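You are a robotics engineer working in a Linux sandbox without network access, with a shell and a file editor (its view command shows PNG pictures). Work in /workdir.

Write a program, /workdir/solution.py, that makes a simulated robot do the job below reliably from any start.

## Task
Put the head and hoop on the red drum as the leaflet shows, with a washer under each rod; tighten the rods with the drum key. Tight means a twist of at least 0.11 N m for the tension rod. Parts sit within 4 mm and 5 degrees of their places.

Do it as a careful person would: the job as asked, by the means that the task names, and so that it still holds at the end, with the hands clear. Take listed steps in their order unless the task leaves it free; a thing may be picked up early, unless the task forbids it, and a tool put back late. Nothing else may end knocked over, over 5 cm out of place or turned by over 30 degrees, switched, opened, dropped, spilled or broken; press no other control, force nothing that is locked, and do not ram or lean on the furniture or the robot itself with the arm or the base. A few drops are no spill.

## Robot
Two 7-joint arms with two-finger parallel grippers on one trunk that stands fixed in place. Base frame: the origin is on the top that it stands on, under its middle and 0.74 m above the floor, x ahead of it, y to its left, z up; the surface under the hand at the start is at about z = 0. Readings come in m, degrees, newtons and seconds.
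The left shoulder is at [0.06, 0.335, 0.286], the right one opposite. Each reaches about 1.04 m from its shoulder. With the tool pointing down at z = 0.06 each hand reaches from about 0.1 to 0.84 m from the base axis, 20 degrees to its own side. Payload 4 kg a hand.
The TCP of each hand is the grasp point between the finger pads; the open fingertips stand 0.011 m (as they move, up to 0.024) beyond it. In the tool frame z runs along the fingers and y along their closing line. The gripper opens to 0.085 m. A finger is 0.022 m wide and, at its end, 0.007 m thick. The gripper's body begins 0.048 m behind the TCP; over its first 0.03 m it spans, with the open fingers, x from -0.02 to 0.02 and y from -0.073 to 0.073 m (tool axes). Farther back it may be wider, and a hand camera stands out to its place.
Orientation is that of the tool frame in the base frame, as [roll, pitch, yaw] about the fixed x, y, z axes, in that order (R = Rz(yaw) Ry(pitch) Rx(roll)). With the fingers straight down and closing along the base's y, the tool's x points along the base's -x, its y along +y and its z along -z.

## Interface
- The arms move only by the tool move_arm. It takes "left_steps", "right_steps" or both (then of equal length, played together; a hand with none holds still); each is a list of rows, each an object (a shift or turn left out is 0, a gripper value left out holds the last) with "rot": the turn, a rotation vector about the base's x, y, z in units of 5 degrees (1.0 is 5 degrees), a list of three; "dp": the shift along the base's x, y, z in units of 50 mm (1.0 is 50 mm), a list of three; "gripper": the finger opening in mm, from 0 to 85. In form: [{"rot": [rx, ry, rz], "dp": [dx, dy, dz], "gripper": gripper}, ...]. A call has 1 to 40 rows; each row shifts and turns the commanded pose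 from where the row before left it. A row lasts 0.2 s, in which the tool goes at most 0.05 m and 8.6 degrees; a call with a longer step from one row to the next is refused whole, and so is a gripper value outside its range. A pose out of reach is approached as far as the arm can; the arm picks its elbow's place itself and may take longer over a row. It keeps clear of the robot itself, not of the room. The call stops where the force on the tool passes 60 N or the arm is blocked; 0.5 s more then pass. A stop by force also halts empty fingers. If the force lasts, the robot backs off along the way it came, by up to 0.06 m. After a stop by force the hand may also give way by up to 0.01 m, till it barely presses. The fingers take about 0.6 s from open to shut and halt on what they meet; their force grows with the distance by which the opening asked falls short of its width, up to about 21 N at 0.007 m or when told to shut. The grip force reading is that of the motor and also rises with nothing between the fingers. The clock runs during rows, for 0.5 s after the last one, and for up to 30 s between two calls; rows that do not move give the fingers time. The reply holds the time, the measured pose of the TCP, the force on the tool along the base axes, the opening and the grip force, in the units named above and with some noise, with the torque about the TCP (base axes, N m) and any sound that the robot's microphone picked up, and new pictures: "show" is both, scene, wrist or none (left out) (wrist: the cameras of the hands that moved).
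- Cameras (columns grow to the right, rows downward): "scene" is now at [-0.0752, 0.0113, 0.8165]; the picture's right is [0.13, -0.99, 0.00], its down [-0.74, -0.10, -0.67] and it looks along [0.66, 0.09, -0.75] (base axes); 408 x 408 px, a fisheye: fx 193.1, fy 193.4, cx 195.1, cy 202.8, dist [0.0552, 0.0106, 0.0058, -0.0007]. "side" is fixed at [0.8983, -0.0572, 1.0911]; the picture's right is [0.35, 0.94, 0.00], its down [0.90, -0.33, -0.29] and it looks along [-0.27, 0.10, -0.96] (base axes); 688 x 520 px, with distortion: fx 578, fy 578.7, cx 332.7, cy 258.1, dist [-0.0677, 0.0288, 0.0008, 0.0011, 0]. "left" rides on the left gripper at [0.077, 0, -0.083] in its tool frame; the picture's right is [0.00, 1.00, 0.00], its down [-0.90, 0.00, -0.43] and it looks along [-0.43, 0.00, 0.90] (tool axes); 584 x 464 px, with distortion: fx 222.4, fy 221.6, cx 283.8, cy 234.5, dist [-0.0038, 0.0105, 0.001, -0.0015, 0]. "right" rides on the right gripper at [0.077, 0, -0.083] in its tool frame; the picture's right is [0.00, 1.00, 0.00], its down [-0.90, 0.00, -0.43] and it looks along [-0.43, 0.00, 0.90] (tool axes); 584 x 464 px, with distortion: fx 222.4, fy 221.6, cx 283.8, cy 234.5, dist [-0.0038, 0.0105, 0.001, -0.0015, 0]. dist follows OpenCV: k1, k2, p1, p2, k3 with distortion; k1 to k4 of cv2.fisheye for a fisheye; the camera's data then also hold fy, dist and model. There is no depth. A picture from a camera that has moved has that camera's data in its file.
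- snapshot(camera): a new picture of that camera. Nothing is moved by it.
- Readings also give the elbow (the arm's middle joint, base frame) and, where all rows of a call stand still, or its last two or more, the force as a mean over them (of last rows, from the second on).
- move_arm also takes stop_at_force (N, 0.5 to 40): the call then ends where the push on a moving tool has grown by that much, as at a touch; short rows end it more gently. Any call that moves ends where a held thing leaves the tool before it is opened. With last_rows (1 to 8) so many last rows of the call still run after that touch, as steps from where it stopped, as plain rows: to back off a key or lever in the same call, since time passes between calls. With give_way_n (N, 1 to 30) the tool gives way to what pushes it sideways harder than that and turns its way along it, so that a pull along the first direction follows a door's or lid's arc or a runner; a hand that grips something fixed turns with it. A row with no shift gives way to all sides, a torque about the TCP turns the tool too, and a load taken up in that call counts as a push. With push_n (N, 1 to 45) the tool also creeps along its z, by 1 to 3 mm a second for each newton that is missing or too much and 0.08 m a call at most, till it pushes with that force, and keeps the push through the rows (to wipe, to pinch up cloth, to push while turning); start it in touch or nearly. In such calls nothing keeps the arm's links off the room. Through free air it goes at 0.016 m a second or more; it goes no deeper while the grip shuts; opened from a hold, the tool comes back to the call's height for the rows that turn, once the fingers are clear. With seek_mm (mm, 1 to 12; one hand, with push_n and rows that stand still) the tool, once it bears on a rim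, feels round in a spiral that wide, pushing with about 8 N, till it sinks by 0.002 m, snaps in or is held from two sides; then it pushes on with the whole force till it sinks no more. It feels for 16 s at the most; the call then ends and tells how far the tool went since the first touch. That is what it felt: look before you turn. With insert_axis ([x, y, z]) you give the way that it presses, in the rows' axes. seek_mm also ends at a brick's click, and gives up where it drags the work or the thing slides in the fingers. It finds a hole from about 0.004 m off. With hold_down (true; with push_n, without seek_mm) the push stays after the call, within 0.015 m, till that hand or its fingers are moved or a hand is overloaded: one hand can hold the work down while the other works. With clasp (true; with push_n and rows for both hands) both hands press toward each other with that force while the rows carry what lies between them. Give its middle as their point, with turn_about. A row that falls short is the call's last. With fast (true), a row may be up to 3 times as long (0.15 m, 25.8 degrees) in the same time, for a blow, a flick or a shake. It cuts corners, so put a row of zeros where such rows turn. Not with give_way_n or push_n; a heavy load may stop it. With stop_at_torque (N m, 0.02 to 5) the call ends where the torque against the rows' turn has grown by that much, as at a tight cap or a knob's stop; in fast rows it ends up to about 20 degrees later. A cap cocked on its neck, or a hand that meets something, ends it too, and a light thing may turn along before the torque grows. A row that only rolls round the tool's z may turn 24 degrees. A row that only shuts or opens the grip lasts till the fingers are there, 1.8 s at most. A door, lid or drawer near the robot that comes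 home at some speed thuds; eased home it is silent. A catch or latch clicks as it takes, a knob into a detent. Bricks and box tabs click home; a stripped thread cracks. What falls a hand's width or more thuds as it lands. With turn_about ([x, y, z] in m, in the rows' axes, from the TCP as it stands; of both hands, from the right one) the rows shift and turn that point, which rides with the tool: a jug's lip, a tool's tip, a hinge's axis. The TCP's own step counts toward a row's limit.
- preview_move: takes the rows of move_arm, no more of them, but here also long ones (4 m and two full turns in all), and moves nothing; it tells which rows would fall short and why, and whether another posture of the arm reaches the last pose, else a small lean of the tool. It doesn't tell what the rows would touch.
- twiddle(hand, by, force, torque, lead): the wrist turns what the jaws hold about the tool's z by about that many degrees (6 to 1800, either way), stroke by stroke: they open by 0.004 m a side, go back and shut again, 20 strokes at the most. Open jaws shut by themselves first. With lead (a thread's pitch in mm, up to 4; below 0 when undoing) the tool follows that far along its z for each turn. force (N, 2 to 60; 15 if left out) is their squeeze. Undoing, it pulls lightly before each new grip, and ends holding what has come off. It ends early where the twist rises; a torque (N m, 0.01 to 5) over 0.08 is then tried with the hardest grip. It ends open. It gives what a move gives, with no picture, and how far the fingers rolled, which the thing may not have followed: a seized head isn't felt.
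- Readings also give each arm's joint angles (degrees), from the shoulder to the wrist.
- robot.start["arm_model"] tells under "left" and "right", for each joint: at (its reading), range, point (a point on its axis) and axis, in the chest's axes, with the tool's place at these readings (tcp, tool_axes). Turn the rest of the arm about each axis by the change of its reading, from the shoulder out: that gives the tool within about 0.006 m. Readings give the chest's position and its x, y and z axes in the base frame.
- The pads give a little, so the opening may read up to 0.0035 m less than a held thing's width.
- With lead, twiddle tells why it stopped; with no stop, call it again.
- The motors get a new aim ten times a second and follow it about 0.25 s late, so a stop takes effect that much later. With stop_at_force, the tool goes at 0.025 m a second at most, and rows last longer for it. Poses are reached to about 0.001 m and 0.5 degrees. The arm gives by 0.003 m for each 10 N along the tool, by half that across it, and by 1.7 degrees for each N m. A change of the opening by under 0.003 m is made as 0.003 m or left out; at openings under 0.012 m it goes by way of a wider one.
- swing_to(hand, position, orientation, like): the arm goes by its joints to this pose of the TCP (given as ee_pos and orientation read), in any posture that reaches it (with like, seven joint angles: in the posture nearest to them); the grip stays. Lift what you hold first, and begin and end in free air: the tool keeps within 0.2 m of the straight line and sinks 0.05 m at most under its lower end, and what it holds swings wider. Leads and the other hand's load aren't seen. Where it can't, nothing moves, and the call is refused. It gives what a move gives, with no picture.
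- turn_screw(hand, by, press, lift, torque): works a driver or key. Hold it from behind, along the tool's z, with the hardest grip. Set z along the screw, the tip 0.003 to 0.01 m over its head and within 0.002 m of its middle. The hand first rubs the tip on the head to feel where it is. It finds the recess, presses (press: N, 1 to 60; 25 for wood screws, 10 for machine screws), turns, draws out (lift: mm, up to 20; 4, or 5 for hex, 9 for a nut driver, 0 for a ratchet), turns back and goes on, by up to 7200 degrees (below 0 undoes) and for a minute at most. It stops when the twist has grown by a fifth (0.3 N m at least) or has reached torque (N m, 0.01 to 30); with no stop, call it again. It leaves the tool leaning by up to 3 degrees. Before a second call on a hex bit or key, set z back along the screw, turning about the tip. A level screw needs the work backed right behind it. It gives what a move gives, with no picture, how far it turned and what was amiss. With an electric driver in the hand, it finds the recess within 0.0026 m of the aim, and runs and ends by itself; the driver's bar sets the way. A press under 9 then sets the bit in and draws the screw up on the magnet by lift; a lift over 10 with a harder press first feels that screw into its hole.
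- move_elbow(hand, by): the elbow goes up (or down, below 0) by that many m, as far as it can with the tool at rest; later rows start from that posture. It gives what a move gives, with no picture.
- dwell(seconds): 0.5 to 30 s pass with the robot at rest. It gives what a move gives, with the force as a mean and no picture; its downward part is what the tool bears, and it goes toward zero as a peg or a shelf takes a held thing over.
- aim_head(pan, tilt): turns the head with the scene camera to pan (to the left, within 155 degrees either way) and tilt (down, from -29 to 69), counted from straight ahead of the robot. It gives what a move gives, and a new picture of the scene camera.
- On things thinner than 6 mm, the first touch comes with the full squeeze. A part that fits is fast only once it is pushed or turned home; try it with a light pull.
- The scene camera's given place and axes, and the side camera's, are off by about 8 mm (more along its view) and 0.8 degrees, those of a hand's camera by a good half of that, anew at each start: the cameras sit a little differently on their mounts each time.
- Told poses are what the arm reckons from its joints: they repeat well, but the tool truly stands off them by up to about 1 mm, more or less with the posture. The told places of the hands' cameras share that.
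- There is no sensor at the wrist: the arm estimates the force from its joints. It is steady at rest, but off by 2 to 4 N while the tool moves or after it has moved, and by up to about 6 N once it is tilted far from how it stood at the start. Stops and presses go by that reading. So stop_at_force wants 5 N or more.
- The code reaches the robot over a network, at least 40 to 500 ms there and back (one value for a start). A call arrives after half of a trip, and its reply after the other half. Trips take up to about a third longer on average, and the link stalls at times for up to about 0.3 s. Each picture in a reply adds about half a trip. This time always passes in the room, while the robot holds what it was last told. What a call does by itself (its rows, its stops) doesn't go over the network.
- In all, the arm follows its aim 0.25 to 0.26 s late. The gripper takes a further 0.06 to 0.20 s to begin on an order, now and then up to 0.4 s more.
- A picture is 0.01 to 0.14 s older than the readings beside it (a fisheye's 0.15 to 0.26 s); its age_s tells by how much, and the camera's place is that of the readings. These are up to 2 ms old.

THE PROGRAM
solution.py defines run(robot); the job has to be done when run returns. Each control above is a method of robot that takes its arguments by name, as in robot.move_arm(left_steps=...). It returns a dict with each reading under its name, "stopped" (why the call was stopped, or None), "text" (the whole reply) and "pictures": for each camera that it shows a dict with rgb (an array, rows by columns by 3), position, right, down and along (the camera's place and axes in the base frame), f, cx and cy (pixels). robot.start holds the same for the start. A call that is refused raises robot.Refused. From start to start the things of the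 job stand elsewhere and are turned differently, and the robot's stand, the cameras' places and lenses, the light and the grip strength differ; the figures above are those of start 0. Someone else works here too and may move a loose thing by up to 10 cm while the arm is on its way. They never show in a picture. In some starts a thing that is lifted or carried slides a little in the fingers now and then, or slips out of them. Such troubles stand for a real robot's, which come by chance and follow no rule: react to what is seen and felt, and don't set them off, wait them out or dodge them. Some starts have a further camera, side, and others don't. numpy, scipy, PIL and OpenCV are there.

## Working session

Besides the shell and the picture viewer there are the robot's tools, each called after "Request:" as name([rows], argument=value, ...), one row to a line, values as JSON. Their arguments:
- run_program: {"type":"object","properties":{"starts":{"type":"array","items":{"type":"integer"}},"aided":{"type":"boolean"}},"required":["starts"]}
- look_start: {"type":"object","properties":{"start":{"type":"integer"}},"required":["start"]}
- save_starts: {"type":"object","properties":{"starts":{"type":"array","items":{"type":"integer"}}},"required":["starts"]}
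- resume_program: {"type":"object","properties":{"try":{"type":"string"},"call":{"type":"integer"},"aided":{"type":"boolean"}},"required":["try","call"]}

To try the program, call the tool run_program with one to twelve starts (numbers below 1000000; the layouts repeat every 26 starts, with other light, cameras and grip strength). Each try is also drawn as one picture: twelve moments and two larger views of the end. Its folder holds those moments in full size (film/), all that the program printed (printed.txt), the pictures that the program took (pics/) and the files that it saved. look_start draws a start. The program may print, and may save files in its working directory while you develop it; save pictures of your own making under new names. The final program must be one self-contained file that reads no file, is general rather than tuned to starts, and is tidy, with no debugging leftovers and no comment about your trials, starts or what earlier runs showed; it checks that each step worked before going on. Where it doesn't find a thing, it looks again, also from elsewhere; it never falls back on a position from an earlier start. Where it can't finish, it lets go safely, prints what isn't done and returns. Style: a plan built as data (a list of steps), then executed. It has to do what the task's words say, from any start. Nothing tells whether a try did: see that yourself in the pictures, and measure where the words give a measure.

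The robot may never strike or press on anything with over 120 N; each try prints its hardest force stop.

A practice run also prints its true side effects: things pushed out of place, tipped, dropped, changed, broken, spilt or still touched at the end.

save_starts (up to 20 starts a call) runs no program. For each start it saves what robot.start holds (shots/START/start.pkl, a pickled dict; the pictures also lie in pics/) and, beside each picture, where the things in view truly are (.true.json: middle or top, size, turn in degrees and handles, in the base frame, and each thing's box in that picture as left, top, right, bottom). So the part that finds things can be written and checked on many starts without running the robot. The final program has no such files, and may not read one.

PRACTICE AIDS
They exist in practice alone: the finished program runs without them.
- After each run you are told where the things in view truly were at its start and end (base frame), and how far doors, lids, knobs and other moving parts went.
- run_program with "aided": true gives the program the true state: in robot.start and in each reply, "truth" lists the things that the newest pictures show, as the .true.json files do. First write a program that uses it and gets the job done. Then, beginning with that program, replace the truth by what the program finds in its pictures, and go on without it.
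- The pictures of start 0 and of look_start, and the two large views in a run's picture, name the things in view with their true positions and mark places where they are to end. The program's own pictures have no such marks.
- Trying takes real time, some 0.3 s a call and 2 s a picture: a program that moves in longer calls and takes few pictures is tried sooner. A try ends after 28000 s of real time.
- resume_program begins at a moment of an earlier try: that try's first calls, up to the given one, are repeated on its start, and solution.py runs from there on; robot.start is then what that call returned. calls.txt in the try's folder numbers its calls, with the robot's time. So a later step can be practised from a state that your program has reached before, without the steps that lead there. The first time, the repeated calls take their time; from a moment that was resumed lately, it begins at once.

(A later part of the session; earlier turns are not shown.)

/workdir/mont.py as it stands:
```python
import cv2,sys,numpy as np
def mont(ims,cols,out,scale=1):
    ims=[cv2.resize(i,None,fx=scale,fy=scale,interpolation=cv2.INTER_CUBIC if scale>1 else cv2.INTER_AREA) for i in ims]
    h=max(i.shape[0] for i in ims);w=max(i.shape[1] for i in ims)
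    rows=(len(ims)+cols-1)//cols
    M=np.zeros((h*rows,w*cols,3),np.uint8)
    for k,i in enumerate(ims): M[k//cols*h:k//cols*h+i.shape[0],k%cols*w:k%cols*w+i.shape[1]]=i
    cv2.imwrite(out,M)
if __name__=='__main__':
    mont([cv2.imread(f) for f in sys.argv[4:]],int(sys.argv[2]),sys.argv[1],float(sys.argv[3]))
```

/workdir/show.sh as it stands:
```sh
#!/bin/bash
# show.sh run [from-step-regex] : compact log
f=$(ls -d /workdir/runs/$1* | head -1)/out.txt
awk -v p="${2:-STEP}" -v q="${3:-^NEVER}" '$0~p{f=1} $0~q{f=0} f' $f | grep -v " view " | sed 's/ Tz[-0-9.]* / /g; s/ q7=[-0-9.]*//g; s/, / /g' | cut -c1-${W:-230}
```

Request:
run_program(starts=[8,9,10,11,12,13,14,15,16,17], aided=true)

```text
start 8: the program ran to its end; ended at 584 s after 310 calls; force stops 0; side effects: none; picture: runs/035_start8/film.png
truly, at the start (base frame, m): drum shell middle [0.509, 0.024, 0.05], turned -14.0 degrees; drum head middle [0.56, -0.295, 0.069], turned 90.0 degrees; drum hoop middle [0.569, 0.328, 0.015], turned -83.0 degrees; sleeved washer middle [0.694, -0.17, 0.033], turned 90.0 degrees; sleeved washer middle [0.694, -0.132, 0.033], turned 90.0 degrees; sleeved washer middle [0.694, -0.094, 0.033], turned 91.0 degrees; sleeved washer middle [0.694, -0.056, 0.033], turned 90.0 degrees; tension rod middle [0.694, -0.018, 0.03], turned 90.0 degrees; tension rod middle [0.694, 0.02, 0.03], turned 90.0 degrees; tension rod middle [0.694, 0.058, 0.03], turned 90.0 degrees; tension rod middle [0.694, 0.096, 0.03], turned 90.0 degrees; leaflet middle [0.241, -0.016, 0.133], turned 97.0 degrees; drum key middle [0.694, 0.145, 0.05], turned -180.0 degrees
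truly, at the end (base frame, m): drum shell middle [0.509, 0.02, 0.05], turned -15.0 degrees; drum head middle [0.509, 0.021, 0.093], turned 88.0 degrees; drum hoop middle [0.509, 0.021, 0.098], turned -105.0 degrees; sleeved washer middle [0.614, 0.082, 0.098], turned 146.0 degrees; sleeved washer middle [0.448, 0.126, 0.097], turned -150.0 degrees; sleeved washer middle [0.403, -0.04, 0.097], turned -150.0 degrees; sleeved washer middle [0.57, -0.085, 0.097], turned -161.0 degrees; tension rod middle [0.617, 0.079, 0.086], turned 71.0 degrees; tension rod middle [0.448, 0.126, 0.09], turned -140.0 degrees; tension rod middle [0.403, -0.041, 0.09], turned -59.0 degrees; tension rod middle [0.57, -0.085, 0.09], turned -26.0 degrees; drum key middle [0.636, 0.008, 0.007], turned -124.0 degrees; microphone barrel middle [0.34, -0.63, 0.052], turned -90.0 degrees; leaflet middle [0.241, -0.016, 0.133], turned 97.0 degrees; microphone body middle [0.37, -0.73, 0.024], turned -90.0 degrees
run rod 1 down: the key is no longer in the fingers
run rod 1 down: the key was not found
run rod 1 down: the key was not found
run rod 1 down: the key was not found

start 9: the program ran to its end; ended at 647 s after 351 calls; force stops 0; side effects: none; picture: runs/035_start9/film.png
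truly, at the start (base frame, m): drum shell middle [0.505, -0.049, 0.05], turned -173.0 degrees; drum head middle [0.56, -0.295, 0.069], turned 90.0 degrees; drum hoop middle [0.522, 0.266, 0.015], turned -86.0 degrees; sleeved washer middle [0.694, -0.17, 0.033], turned 90.0 degrees; sleeved washer middle [0.694, -0.132, 0.033], turned 90.0 degrees; sleeved washer middle [0.694, -0.094, 0.033], turned 90.0 degrees; sleeved washer middle [0.694, -0.056, 0.033], turned 90.0 degrees; tension rod middle [0.694, -0.018, 0.03], turned 90.0 degrees; tension rod middle [0.694, 0.02, 0.03], turned 90.0 degrees; tension rod middle [0.694, 0.058, 0.03], turned 90.0 degrees; tension rod middle [0.694, 0.096, 0.03], turned 90.0 degrees; drum key middle [0.694, 0.145, 0.05], turned -180.0 degrees; leaflet middle [0.195, 0.001, 0.133], turned 84.0 degrees; yellow patch lead middle [0.415, 0.532, 0.004]; yellow patch plug middle [0.276, 0.508, 0.008], turned -90.0 degrees
truly, at the end (base frame, m): drum shell middle [0.503, -0.048, 0.05], turned -173.0 degrees; drum head middle [0.503, -0.048, 0.093], turned 74.0 degrees; drum hoop middle [0.504, -0.048, 0.098], turned -83.0 degrees; sleeved washer middle [0.578, 0.049, 0.097], turned 142.0 degrees; sleeved washer middle [0.406, 0.029, 0.099], turned -162.0 degrees; sleeved washer middle [0.429, -0.145, 0.097], turned -38.0 degrees; sleeved washer middle [0.599, -0.123, 0.097], turned -38.0 degrees; tension rod middle [0.578, 0.048, 0.084], turned 149.0 degrees; tension rod middle [0.408, 0.025, 0.087], turned -82.0 degrees; tension rod middle [0.428, -0.145, 0.09], turned -38.0 degrees; tension rod middle [0.599, -0.123, 0.09], turned 52.0 degrees; leaflet middle [0.195, 0.001, 0.133], turned 84.0 degrees; drum key middle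 [0.424, -0.252, 0.007], turned 142.0 degrees; microphone barrel middle [0.34, -0.63, 0.052], turned -90.0 degrees; microphone body middle [0.37, -0.73, 0.024], turned -90.0 degrees
put rod 3 into its lug: a washer was not found on its ear
run rod 2 down: the key did not go on
run rod 2 down: the key is no longer in the fingers
run rod 2 down: the key is no longer in the fingers
run rod 2 down: the key is no longer in the fingers

start 10: the program ran to its end; ended at 1044 s after 469 calls; force stops 0; side effects: none; picture: runs/035_start10/film.png
truly, at the start (base frame, m): drum shell middle [0.506, -0.01, 0.05], turned -132.0 degrees; drum head middle [0.56, -0.295, 0.069], turned 90.0 degrees; drum hoop middle [0.554, 0.332, 0.015], turned -139.0 degrees; sleeved washer middle [0.695, -0.17, 0.033], turned 92.0 degrees; sleeved washer middle [0.694, -0.132, 0.033], turned 90.0 degrees; sleeved washer middle [0.694, -0.094, 0.033], turned 90.0 degrees; sleeved washer middle [0.694, -0.056, 0.033], turned 90.0 degrees; tension rod middle [0.694, -0.018, 0.03], turned 90.0 degrees; tension rod middle [0.694, 0.02, 0.03], turned 90.0 degrees; tension rod middle [0.694, 0.058, 0.03], turned 90.0 degrees; tension rod middle [0.694, 0.096, 0.03], turned 90.0 degrees; leaflet middle [0.215, 0.039, 0.133], turned 82.0 degrees; drum key middle [0.694, 0.145, 0.05], turned -180.0 degrees; yellow patch plug middle [0.276, 0.508, 0.008], turned -90.0 degrees; yellow patch lead middle [0.415, 0.532, 0.004]; yellow patch plug middle [0.276, 0.556, 0.008], turned -90.0 degrees
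truly, at the end (base frame, m): drum shell middle [0.526, -0.003, 0.05], turned -134.0 degrees; drum head middle [0.525, -0.003, 0.093], turned 88.0 degrees; drum hoop middle [0.526, -0.003, 0.098], turned -134.0 degrees; sleeved washer middle [0.648, 0.0, 0.097], turned 56.0 degrees; sleeved washer middle [0.524, 0.119, 0.097], turned 165.0 degrees; sleeved washer middle [0.405, -0.006, 0.098], turned -179.0 degrees; sleeved washer middle [0.529, -0.125, 0.097], turned -87.0 degrees; tension rod middle [0.648, -0.001, 0.083], turned -8.0 degrees; tension rod middle [0.524, 0.119, 0.084], turned -173.0 degrees; tension rod middle [0.404, -0.006, 0.084], turned -85.0 degrees; tension rod middle [0.529, -0.125, 0.084], turned 11.0 degrees; drum key middle [0.462, 0.019, 0.109], turned 172.0 degrees; microphone barrel middle [0.34, -0.63, 0.052], turned -90.0 degrees; microphone body middle [0.37, -0.73, 0.024], turned -90.0 degrees; leaflet middle [0.215, 0.039, 0.133], turned 82.0 degrees
tighten rod 3: a rod was not found in its lug
tighten rod 3: the left hand was stopped on its way (stopped in row 8 (left hand): the held thing left the tool; the commanded pose is now the measured one)
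tighten rod 3: the key was not found
tighten rod 3: the key was not found

start 11: the program ran to its end; ended at 1190 s after 573 calls; force stops 0; side effects: none; picture: runs/035_start11/film.png
truly, at the start (base frame, m): drum shell middle [0.506, -0.027, 0.05], turned -25.0 degrees; drum head middle [0.56, -0.295, 0.069], turned 90.0 degrees; drum hoop middle [0.5, 0.294, 0.015], turned 18.0 degrees; sleeved washer middle [0.694, -0.17, 0.033], turned 90.0 degrees; sleeved washer middle [0.694, -0.132, 0.033], turned 90.0 degrees; sleeved washer middle [0.694, -0.094, 0.033], turned 90.0 degrees; sleeved washer middle [0.694, -0.056, 0.033], turned 90.0 degrees; tension rod middle [0.694, -0.018, 0.03], turned 90.0 degrees; tension rod middle [0.694, 0.02, 0.03], turned 90.0 degrees; tension rod middle [0.694, 0.058, 0.03], turned 90.0 degrees; tension rod middle [0.694, 0.096, 0.03], turned 90.0 degrees; leaflet middle [0.205, -0.015, 0.133], turned 98.0 degrees; drum key middle [0.694, 0.145, 0.05], turned -180.0 degrees; yellow patch plug middle [0.276, 0.508, 0.008], turned -90.0 degrees; yellow patch lead middle [0.415, 0.532, 0.004]
truly, at the end (base frame, m): drum shell middle [0.494, 0.015, 0.05], turned -65.0 degrees; drum head middle [0.495, 0.016, 0.093], turned 50.0 degrees; drum hoop middle [0.494, 0.016, 0.098], turned -65.0 degrees; sleeved washer middle [0.609, -0.026, 0.097], turned 70.0 degrees; sleeved washer middle [0.536, 0.13, 0.097], turned 168.0 degrees; sleeved washer middle [0.38, 0.057, 0.097], turned 157.0 degrees; sleeved washer middle [0.453, -0.099, 0.097], turned -109.0 degrees; tension rod middle [0.609, -0.026, 0.083], turned -47.0 degrees; tension rod middle [0.536, 0.13, 0.083], turned 97.0 degrees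; tension rod middle [0.38, 0.057, 0.083], turned -67.0 degrees; tension rod middle [0.453, -0.099, 0.083], turned -81.0 degrees; yellow patch lead middle [0.415, 0.532, 0.004]; microphone barrel middle [0.34, -0.63, 0.052], turned -90.0 degrees; yellow patch plug middle [0.276, 0.508, 0.008], turned -90.0 degrees; yellow patch plug middle [0.276, 0.556, 0.008], turned -90.0 degrees; green patch lead middle [0.415, 0.625, 0.004]
put washer 3 on its ear: an ear of the hoop was not found
put rod 3 into its lug: a washer was not found on its ear
put rod 3 into its lug: a rod did not go into its lug
tighten rod 2: a rod was not found in its lug

start 12: the program ran to its end; ended at 1342 s after 595 calls; force stops 0; side effects: none; picture: runs/035_start12/film.png
truly, at the start (base frame, m): drum shell middle [0.516, -0.043, 0.05], turned 109.0 degrees; drum head middle [0.56, -0.295, 0.069], turned 90.0 degrees; drum hoop middle [0.525, 0.253, 0.015], turned -172.0 degrees; sleeved washer middle [0.694, -0.17, 0.033], turned 90.0 degrees; sleeved washer middle [0.694, -0.132, 0.033], turned 90.0 degrees; sleeved washer middle [0.694, -0.094, 0.033], turned 90.0 degrees; sleeved washer middle [0.694, -0.056, 0.033], turned 90.0 degrees; tension rod middle [0.694, -0.018, 0.03], turned 90.0 degrees; tension rod middle [0.694, 0.02, 0.03], turned 90.0 degrees; tension rod middle [0.694, 0.058, 0.03], turned 90.0 degrees; tension rod middle [0.694, 0.096, 0.03], turned 90.0 degrees; leaflet middle [0.207, -0.041, 0.133], turned 95.0 degrees
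truly, at the end (base frame, m): drum shell middle [0.503, -0.069, 0.05], turned 109.0 degrees; drum head middle [0.503, -0.068, 0.093], turned 90.0 degrees; drum hoop middle [0.503, -0.069, 0.098], turned -161.0 degrees; sleeved washer middle [0.556, 0.041, 0.097], turned 159.0 degrees; sleeved washer middle [0.393, -0.015, 0.097], turned -116.0 degrees; sleeved washer middle [0.449, -0.178, 0.097], turned -28.0 degrees; sleeved washer middle [0.612, -0.123, 0.097], turned -32.0 degrees; tension rod middle [0.557, 0.041, 0.083], turned 49.0 degrees; tension rod middle [0.394, -0.015, 0.085], turned -19.0 degrees; tension rod middle [0.449, -0.178, 0.083], turned -26.0 degrees; tension rod middle [0.613, -0.123, 0.084], turned 70.0 degrees; leaflet middle [0.207, -0.041, 0.133], turned 95.0 degrees; drum key middle [0.334, 0.043, 0.007], turned -173.0 degrees; yellow patch lead middle [0.415, 0.532, 0.004]; yellow patch plug middle [0.276, 0.508, 0.008], turned -90.0 degrees; yellow patch plug middle [0.276, 0.556, 0.008], turned -90.0 degrees
put the head on the shell: the head is not seen between the hands
put the head on the shell: the head is not seen between the hands
tighten rod 2: the key did not go on
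tighten rod 2: the key is no longer in the fingers
tighten rod 2: the key is no longer in the fingers
tighten rod 2: the key was not found

start 13: the program ran to its end; ended at 775 s after 431 calls; force stops 0; side effects: none; picture: runs/035_start13/film.png
truly, at the start (base frame, m): drum shell middle [0.502, -0.019, 0.05], turned 83.0 degrees; drum head middle [0.56, -0.295, 0.069], turned 90.0 degrees; drum hoop middle [0.521, 0.366, 0.015], turned -173.0 degrees; sleeved washer middle [0.694, -0.17, 0.033], turned 90.0 degrees; sleeved washer middle [0.694, -0.132, 0.033], turned 90.0 degrees; sleeved washer middle [0.694, -0.094, 0.033], turned 90.0 degrees; sleeved washer middle [0.694, -0.056, 0.033], turned 90.0 degrees; tension rod middle [0.694, -0.018, 0.03], turned 90.0 degrees; tension rod middle [0.694, 0.02, 0.03], turned 90.0 degrees; tension rod middle [0.694, 0.058, 0.03], turned 90.0 degrees; tension rod middle [0.694, 0.096, 0.03], turned 90.0 degrees; leaflet middle [0.227, -0.021, 0.133], turned 81.0 degrees; drum key middle [0.694, 0.145, 0.05], turned -180.0 degrees; yellow patch lead middle [0.415, 0.532, 0.004]; yellow patch plug middle [0.276, 0.508, 0.008], turned -90.0 degrees
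truly, at the end (base frame, m): drum shell middle [0.501, -0.018, 0.05], turned 83.0 degrees; drum head middle [0.501, -0.018, 0.093], turned 91.0 degrees; drum hoop middle [0.501, -0.018, 0.098], turned 173.0 degrees; sleeved washer middle [0.597, 0.057, 0.097], turned 127.0 degrees; sleeved washer middle [0.426, 0.077, 0.097], turned -145.0 degrees; sleeved washer middle [0.405, -0.094, 0.097], turned 83.0 degrees; sleeved washer middle [0.577, -0.114, 0.097], turned -51.0 degrees; tension rod middle [0.597, 0.057, 0.09], turned 128.0 degrees; tension rod middle [0.426, 0.077, 0.09], turned -143.0 degrees; tension rod middle [0.405, -0.094, 0.09], turned -52.0 degrees; tension rod middle [0.577, -0.114, 0.09], turned 38.0 degrees; drum key middle [0.624, 0.081, 0.007], turned -42.0 degrees; microphone barrel middle [0.34, -0.63, 0.052], turned -90.0 degrees; leaflet middle [0.227, -0.021, 0.133], turned 81.0 degrees; microphone body middle [0.37, -0.73, 0.024], turned -90.0 degrees
put the head on the shell: the head is not seen between the hands
put the head on the shell: the head is not seen between the hands
put the head on the shell: the head is not seen between the hands
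run rod 1 down: the key is no longer in the fingers
run rod 1 down: the key is no longer in the fingers
run rod 1 down: the key was not found
run rod 1 down: the key was not found

start 14: the program ran to its end; ended at 736 s after 381 calls; force stops 0; side effects: none; picture: runs/035_start14/film.png
truly, at the start (base frame, m): drum shell middle [0.502, 0.027, 0.05], turned 63.0 degrees; drum head middle [0.56, -0.295, 0.069], turned 90.0 degrees; drum hoop middle [0.559, 0.332, 0.015], turned 176.0 degrees; sleeved washer middle [0.694, -0.17, 0.033], turned 90.0 degrees; sleeved washer middle [0.694, -0.132, 0.033], turned 90.0 degrees; sleeved washer middle [0.694, -0.094, 0.033], turned 90.0 degrees; sleeved washer middle [0.694, -0.056, 0.033], turned 90.0 degrees; tension rod middle [0.694, -0.018, 0.03], turned 90.0 degrees; tension rod middle [0.694, 0.02, 0.03], turned 90.0 degrees; tension rod middle [0.694, 0.058, 0.03], turned 90.0 degrees; tension rod middle [0.694, 0.096, 0.03], turned 90.0 degrees; leaflet middle [0.227, -0.042, 0.133], turned 92.0 degrees; drum key middle [0.694, 0.145, 0.05], turned -180.0 degrees
truly, at the end (base frame, m): drum shell middle [0.501, 0.028, 0.05], turned 62.0 degrees; drum head middle [0.502, 0.028, 0.093], turned 89.0 degrees; drum hoop middle [0.502, 0.027, 0.098], turned -118.0 degrees; sleeved washer middle [0.619, 0.062, 0.098], turned 47.0 degrees; sleeved washer middle [0.467, 0.144, 0.097], turned -162.0 degrees; sleeved washer middle [0.384, -0.008, 0.097], turned -163.0 degrees; sleeved washer middle [0.537, -0.089, 0.097], turned -74.0 degrees; tension rod middle [0.619, 0.059, 0.085], turned -62.0 degrees; tension rod middle [0.694, 0.02, 0.03], turned 87.0 degrees; tension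 rod middle [0.384, -0.008, 0.09], turned -73.0 degrees; tension rod middle [0.537, -0.089, 0.09], turned 18.0 degrees; drum key middle [0.567, 0.147, 0.007], turned 94.0 degrees; microphone barrel middle [0.34, -0.63, 0.052], turned -90.0 degrees; leaflet middle [0.227, -0.042, 0.133], turned 92.0 degrees; microphone body middle [0.37, -0.73, 0.024], turned -90.0 degrees
put the head on the shell: the head is not seen between the hands
put rod 2 into its lug: the rod is no longer in the fingers
put rod 3 into its lug: a washer was not found on its ear
run rod 1 down: the key is no longer in the fingers
run rod 1 down: the key was not found
run rod 1 down: the key is no longer in the fingers
run rod 1 down: the key is no longer in the fingers

start 15: the program ran to its end; ended at 327 s after 163 calls; force stops 0; side effects: tom head is still touched; picture: runs/035_start15/film.png
truly, at the start (base frame, m): drum shell middle [0.518, 0.046, 0.05], turned 63.0 degrees; drum head middle [0.56, -0.295, 0.069], turned 90.0 degrees; drum hoop middle [0.618, 0.333, 0.015], turned -15.0 degrees; sleeved washer middle [0.694, -0.17, 0.033], turned 90.0 degrees; sleeved washer middle [0.694, -0.132, 0.033], turned 90.0 degrees; sleeved washer middle [0.694, -0.094, 0.033], turned 90.0 degrees; sleeved washer middle [0.694, -0.056, 0.033], turned 90.0 degrees; tension rod middle [0.694, -0.018, 0.03], turned 90.0 degrees; tension rod middle [0.694, 0.058, 0.03], turned 90.0 degrees; tension rod middle [0.694, 0.096, 0.03], turned 90.0 degrees; leaflet middle [0.244, -0.056, 0.133], turned 82.0 degrees; drum key middle [0.694, 0.145, 0.05], turned -180.0 degrees; yellow patch plug middle [0.276, 0.508, 0.008], turned -90.0 degrees; yellow patch lead middle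 [0.415, 0.532, 0.004]
truly, at the end (base frame, m): drum shell middle [0.518, 0.046, 0.05], turned 63.0 degrees; drum head middle [0.518, 0.047, 0.136], turned 90.0 degrees; drum hoop middle [0.618, 0.333, 0.015], turned -15.0 degrees; sleeved washer middle [0.694, -0.17, 0.033], turned 90.0 degrees; sleeved washer middle [0.694, -0.132, 0.033], turned 90.0 degrees; sleeved washer middle [0.694, -0.094, 0.033], turned 90.0 degrees; sleeved washer middle [0.694, -0.056, 0.033], turned 90.0 degrees; tension rod middle [0.694, -0.018, 0.03], turned 90.0 degrees; tension rod middle [0.694, 0.02, 0.03], turned 90.0 degrees; tension rod middle [0.694, 0.058, 0.03], turned 90.0 degrees; tension rod middle [0.694, 0.096, 0.03], turned 90.0 degrees; drum key middle [0.694, 0.145, 0.05], turned -180.0 degrees; leaflet middle [0.244, -0.056, 0.133], turned 82.0 degrees; yellow patch lead middle [0.415, 0.532, 0.004]
put the head on the shell: the head is not seen between the hands
put the head on the shell: the head is not seen between the hands
put the head on the shell: the head is not seen between the hands
put the head on the shell: the head is not seen between the hands

start 16: the program ran to its end; ended at 1309 s after 621 calls; force stops 0; side effects: none; picture: runs/035_start16/film.png
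truly, at the start (base frame, m): drum shell middle [0.522, 0.025, 0.05], turned 104.0 degrees; drum head middle [0.56, -0.295, 0.069], turned 90.0 degrees; drum hoop middle [0.494, 0.31, 0.015], turned -13.0 degrees; sleeved washer middle [0.694, -0.17, 0.033], turned 90.0 degrees; sleeved washer middle [0.694, -0.132, 0.033], turned 90.0 degrees; sleeved washer middle [0.694, -0.094, 0.033], turned 90.0 degrees; sleeved washer middle [0.694, -0.056, 0.033], turned 90.0 degrees; tension rod middle [0.694, -0.018, 0.03], turned 90.0 degrees; tension rod middle [0.694, 0.02, 0.03], turned 90.0 degrees; tension rod middle [0.694, 0.058, 0.03], turned 90.0 degrees; tension rod middle [0.694, 0.096, 0.03], turned 90.0 degrees; leaflet middle [0.216, 0.0, 0.133], turned 83.0 degrees; drum key middle [0.694, 0.145, 0.05], turned -180.0 degrees; yellow patch plug middle [0.276, 0.508, 0.008], turned -90.0 degrees; yellow patch lead middle [0.415, 0.532, 0.004]; yellow patch plug middle [0.276, 0.556, 0.008], turned -90.0 degrees
truly, at the end (base frame, m): drum shell middle [0.512, 0.007, 0.05], turned 96.0 degrees; drum head middle [0.512, 0.007, 0.093], turned 81.0 degrees; drum hoop middle [0.512, 0.007, 0.098], turned 6.0 degrees; sleeved washer middle [0.588, 0.102, 0.097], turned 141.0 degrees; sleeved washer middle [0.417, 0.083, 0.097], turned -131.0 degrees; sleeved washer middle [0.436, -0.088, 0.097], turned -129.0 degrees; sleeved washer middle [0.607, -0.069, 0.097], turned -36.0 degrees; tension rod middle [0.588, 0.102, 0.083], turned 44.0 degrees; tension rod middle [0.417, 0.083, 0.083], turned -179.0 degrees; tension rod middle [0.436, -0.088, 0.083], turned -96.0 degrees; tension rod middle [0.608, -0.069, 0.083], turned -12.0 degrees; yellow patch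 lead middle [0.415, 0.532, 0.004]; microphone barrel middle [0.34, -0.63, 0.052], turned -90.0 degrees; yellow patch plug middle [0.276, 0.508, 0.008], turned -90.0 degrees; green patch lead middle [0.415, 0.625, 0.004]; yellow patch plug middle [0.276, 0.556, 0.008], turned -90.0 degrees
put the head on the shell: the head is not seen between the hands
put the head on the shell: the head is not seen between the hands
tighten rod 4: a rod was not found in its lug

start 17: the program ran to its end; ended at 1341 s after 536 calls; force stops 0; side effects: none; picture: runs/035_start17/film.png
truly, at the start (base frame, m): drum shell middle [0.488, -0.042, 0.05], turned 174.0 degrees; drum head middle [0.56, -0.295, 0.069], turned 90.0 degrees; drum hoop middle [0.517, 0.357, 0.015], turned -5.0 degrees; sleeved washer middle [0.694, -0.17, 0.033], turned 90.0 degrees; sleeved washer middle [0.694, -0.132, 0.033], turned 90.0 degrees; sleeved washer middle [0.694, -0.094, 0.033], turned 90.0 degrees; sleeved washer middle [0.694, -0.056, 0.033], turned 90.0 degrees; tension rod middle [0.694, -0.018, 0.03], turned 90.0 degrees; tension rod middle [0.694, 0.02, 0.03], turned 90.0 degrees; tension rod middle [0.694, 0.058, 0.03], turned 90.0 degrees; tension rod middle [0.694, 0.096, 0.03], turned 90.0 degrees; leaflet middle [0.236, -0.01, 0.133], turned 83.0 degrees; drum key middle [0.694, 0.145, 0.05], turned -180.0 degrees
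truly, at the end (base frame, m): drum shell middle [0.475, -0.055, 0.05], turned 167.0 degrees; drum head middle [0.474, -0.055, 0.093], turned 68.0 degrees; drum hoop middle [0.475, -0.055, 0.098], turned -13.0 degrees; sleeved washer middle [0.578, 0.01, 0.097], turned 121.0 degrees; sleeved washer middle [0.41, 0.048, 0.097], turned -148.0 degrees; sleeved washer middle [0.371, -0.119, 0.097], turned -150.0 degrees; sleeved washer middle [0.539, -0.158, 0.097], turned -43.0 degrees; tension rod middle [0.578, 0.01, 0.083], turned 12.0 degrees; tension rod middle [0.41, 0.048, 0.084], turned -142.0 degrees; tension rod middle [0.371, -0.12, 0.083], turned -58.0 degrees; tension rod middle [0.54, -0.159, 0.084], turned 37.0 degrees; drum key middle [0.363, 0.042, 0.007], turned 135.0 degrees; leaflet middle [0.236, -0.01, 0.133], turned 83.0 degrees; microphone barrel middle [0.34, -0.63, 0.052], turned -90.0 degrees; microphone body middle [0.37, -0.73, 0.024], turned -90.0 degrees
put washer 3 on its ear: an ear of the hoop was not found
tighten rod 2: the key did not go on
tighten rod 2: the key is no longer in the fingers
tighten rod 2: the key is no longer in the fingers
tighten rod 2: the key is no longer in the fingers
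```

```bash
cd /workdir && W=200 ./show.sh 035_start8 "STEP 15" | head -70
```

```text
STEP 15 take the key real 481 robot 465.7
  #239 t=471.2 20 l [694.9 144.9 103.1] [-179.6 0.4 -0.1] F[0.7 1.2 0.5] w24.0 
  #241 t=473.2 4 l [694.5 144.8 89.5] [-179.6 0.4 -0.1] F[-0.2 0.7 1.7] w24.0 
  #242 t=474.5 3 l [693.4 144.7 90.1] [-179.6 0.4 -0.1] F[-0.1 1.1 1.2] w24.0 
  #243 t=476.2 5 l [693.6 144.3 80.7] [-179.6 0.4 -0.1] F[-0.1 0.3 0.7] w24.0 
  #244 t=477.6 1 l [693.6 144.3 80.8] [-179.6 0.4 -0.1] F[-0.1 0.3 0.9] w7.2 
  #245 t=479.3 5 l [694.2 144.6 101.4] [-179.6 0.4 -0.1] F[0.2 -0.2 -0.4] w6.8 
STEP 16 run rod 1 down real 489 robot 479.3
  #246 t=482.9 13 l [555.4 46.6 186.4] [-179.6 0.3 31.4] F[0.0 -0.4 0.1] w6.8 
  #248 t=484.5 2 l [615.2 81.1 182.3] [-179.7 0.5 31.4] F[-0.9 -0.3 1.0] w6.8 
  #249 t=485.8 3 l [615.1 82.5 174.5] [-179.6 0.4 31.4] F[0.6 -0.5 2.3] w6.8 
  #250 t=487.2 3 l [615.5 81.2 174.1] [-179.7 0.3 31.4] F[0.7 -0.5 1.4] w6.8 
  #251 t=488.5 3 l [615.4 82.2 173.4] [-179.6 0.3 31.4] F[-0.2 -1.1 1.6] w6.8 
  #252 t=491.1 8 l [615.9 82.2 165.3] [-179.6 0.3 31.4] F[-1.1 0.3 3.8] w6.8 >> stopped in row 8 (left hand): the force on the tool changed by as much as was asked; the commanded pose now li
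  #253 t=492.2 1 l [615.0 82.2 165.5] [-179.6 0.3 31.4] F[0.2 -0.4 2.3] w24.0 
  #254 t=493.2 1 l [615.0 82.0 167.6] [-179.6 0.3 31.4] F[-0.3 -0.9 1.0] w24.0 
  #255 t=494.1 1 l [614.9 81.2 164.0] [-179.9 -0.1 31.4] F[0.2 0.0 1.3] w24.0 >> heard: thud
  #256 t=495.4 1 l [615.2 81.6 163.6] [179.9 0.0 31.3] F[0.4 -0.4 1.1] w0.0 
PRINT run rod 1 down: the key is no longer in the fingers
RECOVER
   TRUE shell [0.509 0.02 0.05] y-15.0 t0; head [0.509 0.021 0.093] y88.0 t0; hoop [0.509 0.021 0.098] y-105.0 t0; washer [0.614 0.082 0.098] y146.0 t12; washer [0.448 0.126 0.097] y-150.0 t0; washer 
  #258 t=496.9 2 l [615.3 81.6 163.4] [179.9 0.1 35.4] F[0.7 0.7 0.8] w0.0 
  #259 t=498.2 1 l [615.3 81.6 163.4] [179.9 0.1 35.4] F[0.5 0.6 0.8] w18.0 
  #260 t=499.6 3 l [615.2 81.5 188.9] [179.8 0.0 35.4] F[0.0 0.3 -1.2] w18.0 
  #261 t=500.9 1 l [615.0 81.7 188.8] [179.8 0.1 35.4] F[0.0 0.3 -1.2] w24.0 
  #262 t=501.8 1 r [449.5 -419.6 279.7] [179.7 0.1 0.0] F[-2.2 0.5 -0.4] w40.0 
  #263 t=503.2 3 l [615.1 81.3 209.9] [179.8 0.0 35.4] F[0.4 -0.9 -0.1] w24.0 r [449.5 -419.6 279.7] [179.7 0.1 0.0] F[-2.1 0.7 -0.7] w40.0 
  #264 t=506.3 12 l [449.5 419.2 279.7] [-179.8 -0.1 -0.1] F[0.5 -1.9 0.2] w24.0 
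  #265 t=510.1 15 r [428.2 -10.9 332.2] [180.0 -25.5 20.1] F[-1.7 1.8 0.0] w40.0 
   = find_ring [509.5 20.6 100.8]
   = find_ring [509.5 20.6 100.8]
   = find_ring [509.5 20.6 100.8]
   = find_ring [509.5 20.6 100.8]
   = find_ring [509.5 20.6 100.8]
   = find_ring [509.5 20.6 100.8]
   = find_ring [509.5 20.6 100.8]
  #267 t=513.6 10 r [495.4 -25.9 227.3] [-179.9 -25.6 73.0] F[-1.9 2.1 0.2] w40.0 
  #269 t=517.5 14 r [461.0 27.3 227.5] [179.8 -25.5 -6.5] F[-0.3 1.5 -1.2] w40.0 
   = find_ring [509.0 20.6 101.3]
   = find_ring [509.2 20.5 101.3]
   = find_turn (29.24 0.1035)
  #271 t=521.6 14 r [449.3 -420.0 280.2] [-179.9 0.0 0.0] F[-1.3 1.8 0.1] w40.0 
  #272 t=525.3 14 l [616.4 73.6 185.1] [179.9 0.0 33.1] F[0.4 -0.3 0.2] w24.0 
  #274 t=527.3 4 l [575.4 46.4 200.6] [179.9 0.0 33.1] F[0.9 0.5 0.2] w24.0 
PRINT run rod 1 down: the key was not found
RECOVER
   TRUE shell [0.509 0.02 0.05] y-15.0 t0; head [0.509 0.021 0.093] y88.0 t0; hoop [0.509 0.021 0.098] y-105.0 t0; washer [0.614 0.082 0.098] y146.0 t12; washer [0.448 0.126 0.097] y-150.0 t0; washer 
  #277 t=529.0 1 l [575.5 46.4 200.5] [179.9 0.0 33.1] F[1.0 0.4 0.2] w24.0 
  #278 t=529.9 1 r [449.3 -419.7 280.3] [-179.9 0.0 0.0] F[-0.9 1.8 0.4] w40.0 
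  #279 t=530.9 1 l [575.5 46.3 209.6] [179.9 0.0 33.1] F[1.2 -0.1 -0.3] w24.0 r [449.4 -419.7 280.3] [-179.9 0.0 0.0] F[-1.0 1.7 0.5] w40.0 
  #280 t=534.2 13 l [449.6 420.5 279.6] [-179.9 -0.2 0.3] F[0.0 -1.4 1.1] w24.0 
  #281 t=538.0 15 r [428.7 -11.3 331.8] [-179.7 -25.4 19.8] F[-1.6 -0.5 0.3] w40.0 
   = find_ring [509.5 20.6 101.3]
   = find_ring [509.5 20.6 101.3]
   = find_ring [509.5 20.6 101.3]
   = find_ring [509.5 20.6 101.3]
   = find_ring [509.5 20.6 101.3]
   = find_ring [509.5 20.6 101.3]
   = find_ring [509.5 20.6 101.3]
  #283 t=541.5 10 r [496.4 -26.0 227.1] [180.0 -25.6 73.0] F[-3.2 0.2 -0.1] w40.0 
  #285 t=545.4 14 r [461.6 27.0 227.4] [180.0 -25.6 -6.9] F[-0.3 1.5 1.5] w40.0 
   = find_ring [509.1 20.8 101.5]
   = find_ring [509.1 20.3 101.5]
   = find_turn (29.29 0.1068)
  #287 t=549.6 14 r [450.8 -419.4 279.1] [-180.0 0.0 -0.1] F[-2.0 0.6 1.1] w40.0 
  #288 t=553.2 14 l [616.5 74.5 185.0] [-179.7 0.1 33.0] F[1.0 -0.7 0.1] w24.0 
  #290 t=555.2 4 l [574.7 46.7 200.2] [-179.7 0.0 33.0] F[0.6 -0.1 0.6] w24.0 
PRINT run rod 1 down: the key was not found
RECOVER
   TRUE shell [0.509 0.02 0.05] y-15.0 t0; head [0.509 0.021 0.093] y88.0 t0; hoop [0.509 0.021 0.098] y-105.0 t0; washer [0.614 0.082 0.098] y146.0 t12; washer [0.448 0.126 0.097] y-150.0 t0; washer 
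```

```bash
cd /workdir && W=200 ./show.sh 035_start13 "STEP 15" | head -50; cat dv.py
```

```text
STEP 15 take the key real 596 robot 655.9
  #352 t=660.7 20 l [694.3 144.9 103.3] [-180.0 0.0 0.0] F[0.9 2.6 -1.4] w24.0 
  #354 t=662.3 4 l [688.6 146.1 89.3] [-180.0 0.0 0.0] F[-0.2 0.5 0.9] w24.0 
  #355 t=663.6 4 l [688.8 146.0 81.7] [-180.0 0.1 0.0] F[0.2 0.7 1.0] w24.0 
  #356 t=664.6 1 l [688.8 146.0 82.0] [-180.0 0.0 0.0] F[0.1 1.1 1.2] w6.7 
  #357 t=666.1 5 l [689.3 145.2 101.9] [-180.0 0.0 0.0] F[0.1 1.0 0.6] w6.7 
STEP 16 run rod 1 down real 602 robot 666.1
  #358 t=669.5 13 l [543.7 13.2 188.4] [179.7 0.0 38.0] F[1.1 1.4 1.0] w6.7 
  #360 t=670.7 2 l [597.3 57.7 183.2] [179.7 0.2 38.0] F[0.5 1.8 -0.5] w6.7 
  #361 t=671.9 3 l [597.4 57.5 175.9] [179.8 0.0 38.0] F[1.4 0.8 -0.3] w6.7 
  #362 t=673.9 9 l [597.9 57.1 171.3] [179.7 0.0 38.0] F[0.9 1.0 0.9] w6.7 >> stopped in row 7 (left hand): the force on the tool changed by as much as was asked; the commanded pose now li
  #363 t=675.5 7 l [597.6 57.1 171.3] [179.8 0.0 38.0] F[0.5 0.8 2.0] w6.7 >> stopped in row 6 (left hand): the force on the tool changed by as much as was asked; the commanded pose now li
  #364 t=681.2 3 l [599.5 60.4 162.1] [179.8 0.1 38.0] F[0.1 1.5 1.3] w6.7 >> the left tool went since the first touch: [0.0018 0.0036 -0.0091] | stopped in row 3 (left hand): it sank and bears again 
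  #365 t=682.3 1 l [599.6 60.4 162.1] [179.8 0.1 38.0] F[0.3 1.4 0.9] w24.0 
  #366 t=683.1 1 l [599.6 60.4 165.6] [179.8 0.0 38.0] F[1.0 0.9 -0.3] w24.0 
  #367 t=683.8 1 l [597.3 57.1 162.9] [179.9 0.0 38.0] F[1.2 1.8 0.3] w24.0 
  #368 t=685.2 1 l [597.3 57.1 162.9] [179.9 0.0 38.0] F[1.2 1.8 0.4] w0.0 
PRINT run rod 1 down: the key is no longer in the fingers
RECOVER
   TRUE shell [0.501 -0.018 0.05] y83.0 t0; head [0.501 -0.018 0.093] y91.0 t0; hoop [0.501 -0.018 0.098] y173.0 t0; washer [0.597 0.057 0.097] y127.0 t0; washer [0.426 0.077 0.097] y-145.0 t0; washer
  #370 t=686.3 2 l [597.4 57.3 162.7] [179.9 0.0 42.1] F[1.3 1.3 0.1] w0.0 
  #371 t=687.4 1 l [597.4 57.3 162.7] [179.9 0.0 42.1] F[1.3 1.2 0.0] w18.0 
  #372 t=688.6 3 l [597.6 57.2 187.9] [179.9 0.0 42.1] F[0.4 1.4 -0.3] w18.0 
  #373 t=689.5 1 l [597.6 57.3 187.7] [179.9 0.0 42.1] F[0.1 1.5 -0.3] w24.0 
  #374 t=690.3 1 r [448.8 -419.8 280.7] [-179.8 0.1 -0.1] F[0.8 -0.1 0.4] w40.0 
  #375 t=691.5 3 l [597.1 57.6 210.9] [179.8 0.0 42.1] F[0.8 0.7 1.0] w24.0 r [448.8 -419.8 280.7] [-179.8 0.1 -0.1] F[0.7 0.0 0.4] w40.0 
  #376 t=694.5 12 l [449.0 419.9 280.4] [-179.9 0.0 0.1] F[1.1 -0.1 -0.4] w24.0 
  #377 t=698.0 15 r [427.8 -11.5 331.9] [-179.9 -25.4 19.7] F[-0.8 -0.2 0.6] w40.0 
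   = find_ring [500.9 -17.9 101.1]
   = find_ring [500.9 -17.9 101.1]
   = find_ring [500.9 -17.9 101.1]
   = find_ring [500.9 -17.9 101.1]
   = find_ring [500.9 -17.9 101.1]
   = find_ring [500.9 -17.9 101.1]
   = find_ring [500.9 -17.9 101.1]
  #379 t=701.1 10 r [485.1 -63.3 227.5] [179.7 -25.5 70.7] F[-2.1 0.4 3.1] w40.0 
  #381 t=704.6 14 r [452.2 -9.6 227.1] [-179.8 -25.6 -9.2] F[1.8 -0.5 3.2] w40.0 
   = find_ring [501.0 -17.7 101.1]
   = find_ring [501.0 -17.4 101.2]
   = find_turn (37.61 0.1053)
  #383 t=708.1 13 r [450.0 -420.2 280.1] [180.0 -0.2 0.1] F[1.0 0.8 2.6] w40.0 
  #384 t=711.6 14 l [596.4 56.1 185.2] [180.0 0.2 41.6] F[-0.1 -0.3 1.2] w24.0 
  #386 t=713.2 4 l [558.8 23.0 201.0] [179.9 0.1 41.6] F[0.4 0.4 -0.5] w24.0 
  #388 t=715.2 6 l [587.9 48.5 171.5] [180.0 0.2 41.6] F[0.9 -0.3 1.0] w24.0 
  #389 t=716.3 3 l [588.0 48.5 171.7] [180.0 0.2 41.6] F[1.2 1.1 1.6] w24.0 
  #390 t=717.5 3 l [589.5 49.1 170.4] [180.0 0.2 41.6] F[-0.3 1.6 1.5] w24.0 
  #391 t=718.6 3 l [589.0 48.4 171.9] [180.0 0.2 41.6] F[0.5 0.7 0.9] w24.0 
  #392 t=720.2 5 l [589.1 48.2 163.3] [180.0 0.2 41.6] F[0.2 0.3 1.3] w24.0 
  #393 t=721.4 1 l [589.0 48.3 163.2] [180.0 0.2 41.6] F[0.0 0.4 1.5] w0.0 
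PRINT run rod 1 down: the key is no longer in the fingers
# offline helpers
import glob,pickle,time,numpy as np,cv2
from mont import mont
for f in sorted(glob.glob('/workdir/src/[a-y]_*.py')): exec(compile(open(f).read(),f,'exec'))
def rundir(run): return sorted(glob.glob(f'/workdir/runs/{run}*'))[0]
def load(run,name='log.pkl'): return pickle.load(open(rundir(run)+'/'+name,'rb'))
def mkview(l,mount=None):
    h=l['cam']; mount=l['mount'] if mount is None else mount[h] if isinstance(mount,dict) else mount
    if 'state' in l:
        s=l['state']; return View(l['pic'],Pose(np.array(s[h+'_ee_pos']),Rotation.from_euler('xyz',s[h+'_orientation'],degrees=True).as_matrix()),s[h+'_grip_width'],mount)
    return View(l['pic'],Pose(l['at'],l['axes']),l['opening'],mount)
_x=np.load('/workdir/cal0.npy'); M0={'right':_x[:6],'left':_x[6:12]}
def draw(v,outlines=(),S=2,box=None,mask=False,gamma=.8,text=None):
    im=(255*(v.rgb[...,::-1]/255)**gamma).astype(np.uint8)
    if mask: im[v.open_sight<.5]=im[v.open_sight<.5]//2+np.array([0,60,0],np.uint8)
    x0,y0,x1,y1=box or (0,0,im.shape[1],im.shape[0])
    im=cv2.copyMakeBorder(im,200,200,200,200,cv2.BORDER_CONSTANT)[y0+200:y1+200,x0+200:x1+200]
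    im=cv2.resize(im,None,fx=S,fy=S,interpolation=cv2.INTER_CUBIC if S>=1 else cv2.INTER_AREA)
    for k,o in enumerate(outlines):
        for u in v.project(o[:,:3]): cv2.circle(im,tuple(np.round(((u-[x0,y0]+.5)*S-.5)*16).astype(int).tolist()),16 if S>2.5 else 10,[(0,255,0),(0,0,255),(0,255,255),(255,255,0)][k%4],-1,cv2.LINE_AA,4)
    if text: cv2.putText(im,str(text),(3,14),0,.45,(0,255,255),1)
    return im
def box_at(v,p,r): u=np.clip(v.project(np.array(p,float)),0,[583,463]).astype(int); return (int(u[0]-r),int(u[1]-r),int(u[0]+r),int(u[1]+r))
mm=lambda x:np.round(np.array(x)*1000,2).tolist()
def tru(l,name): return [t for t in l['truth'] if t['name']==name]
```

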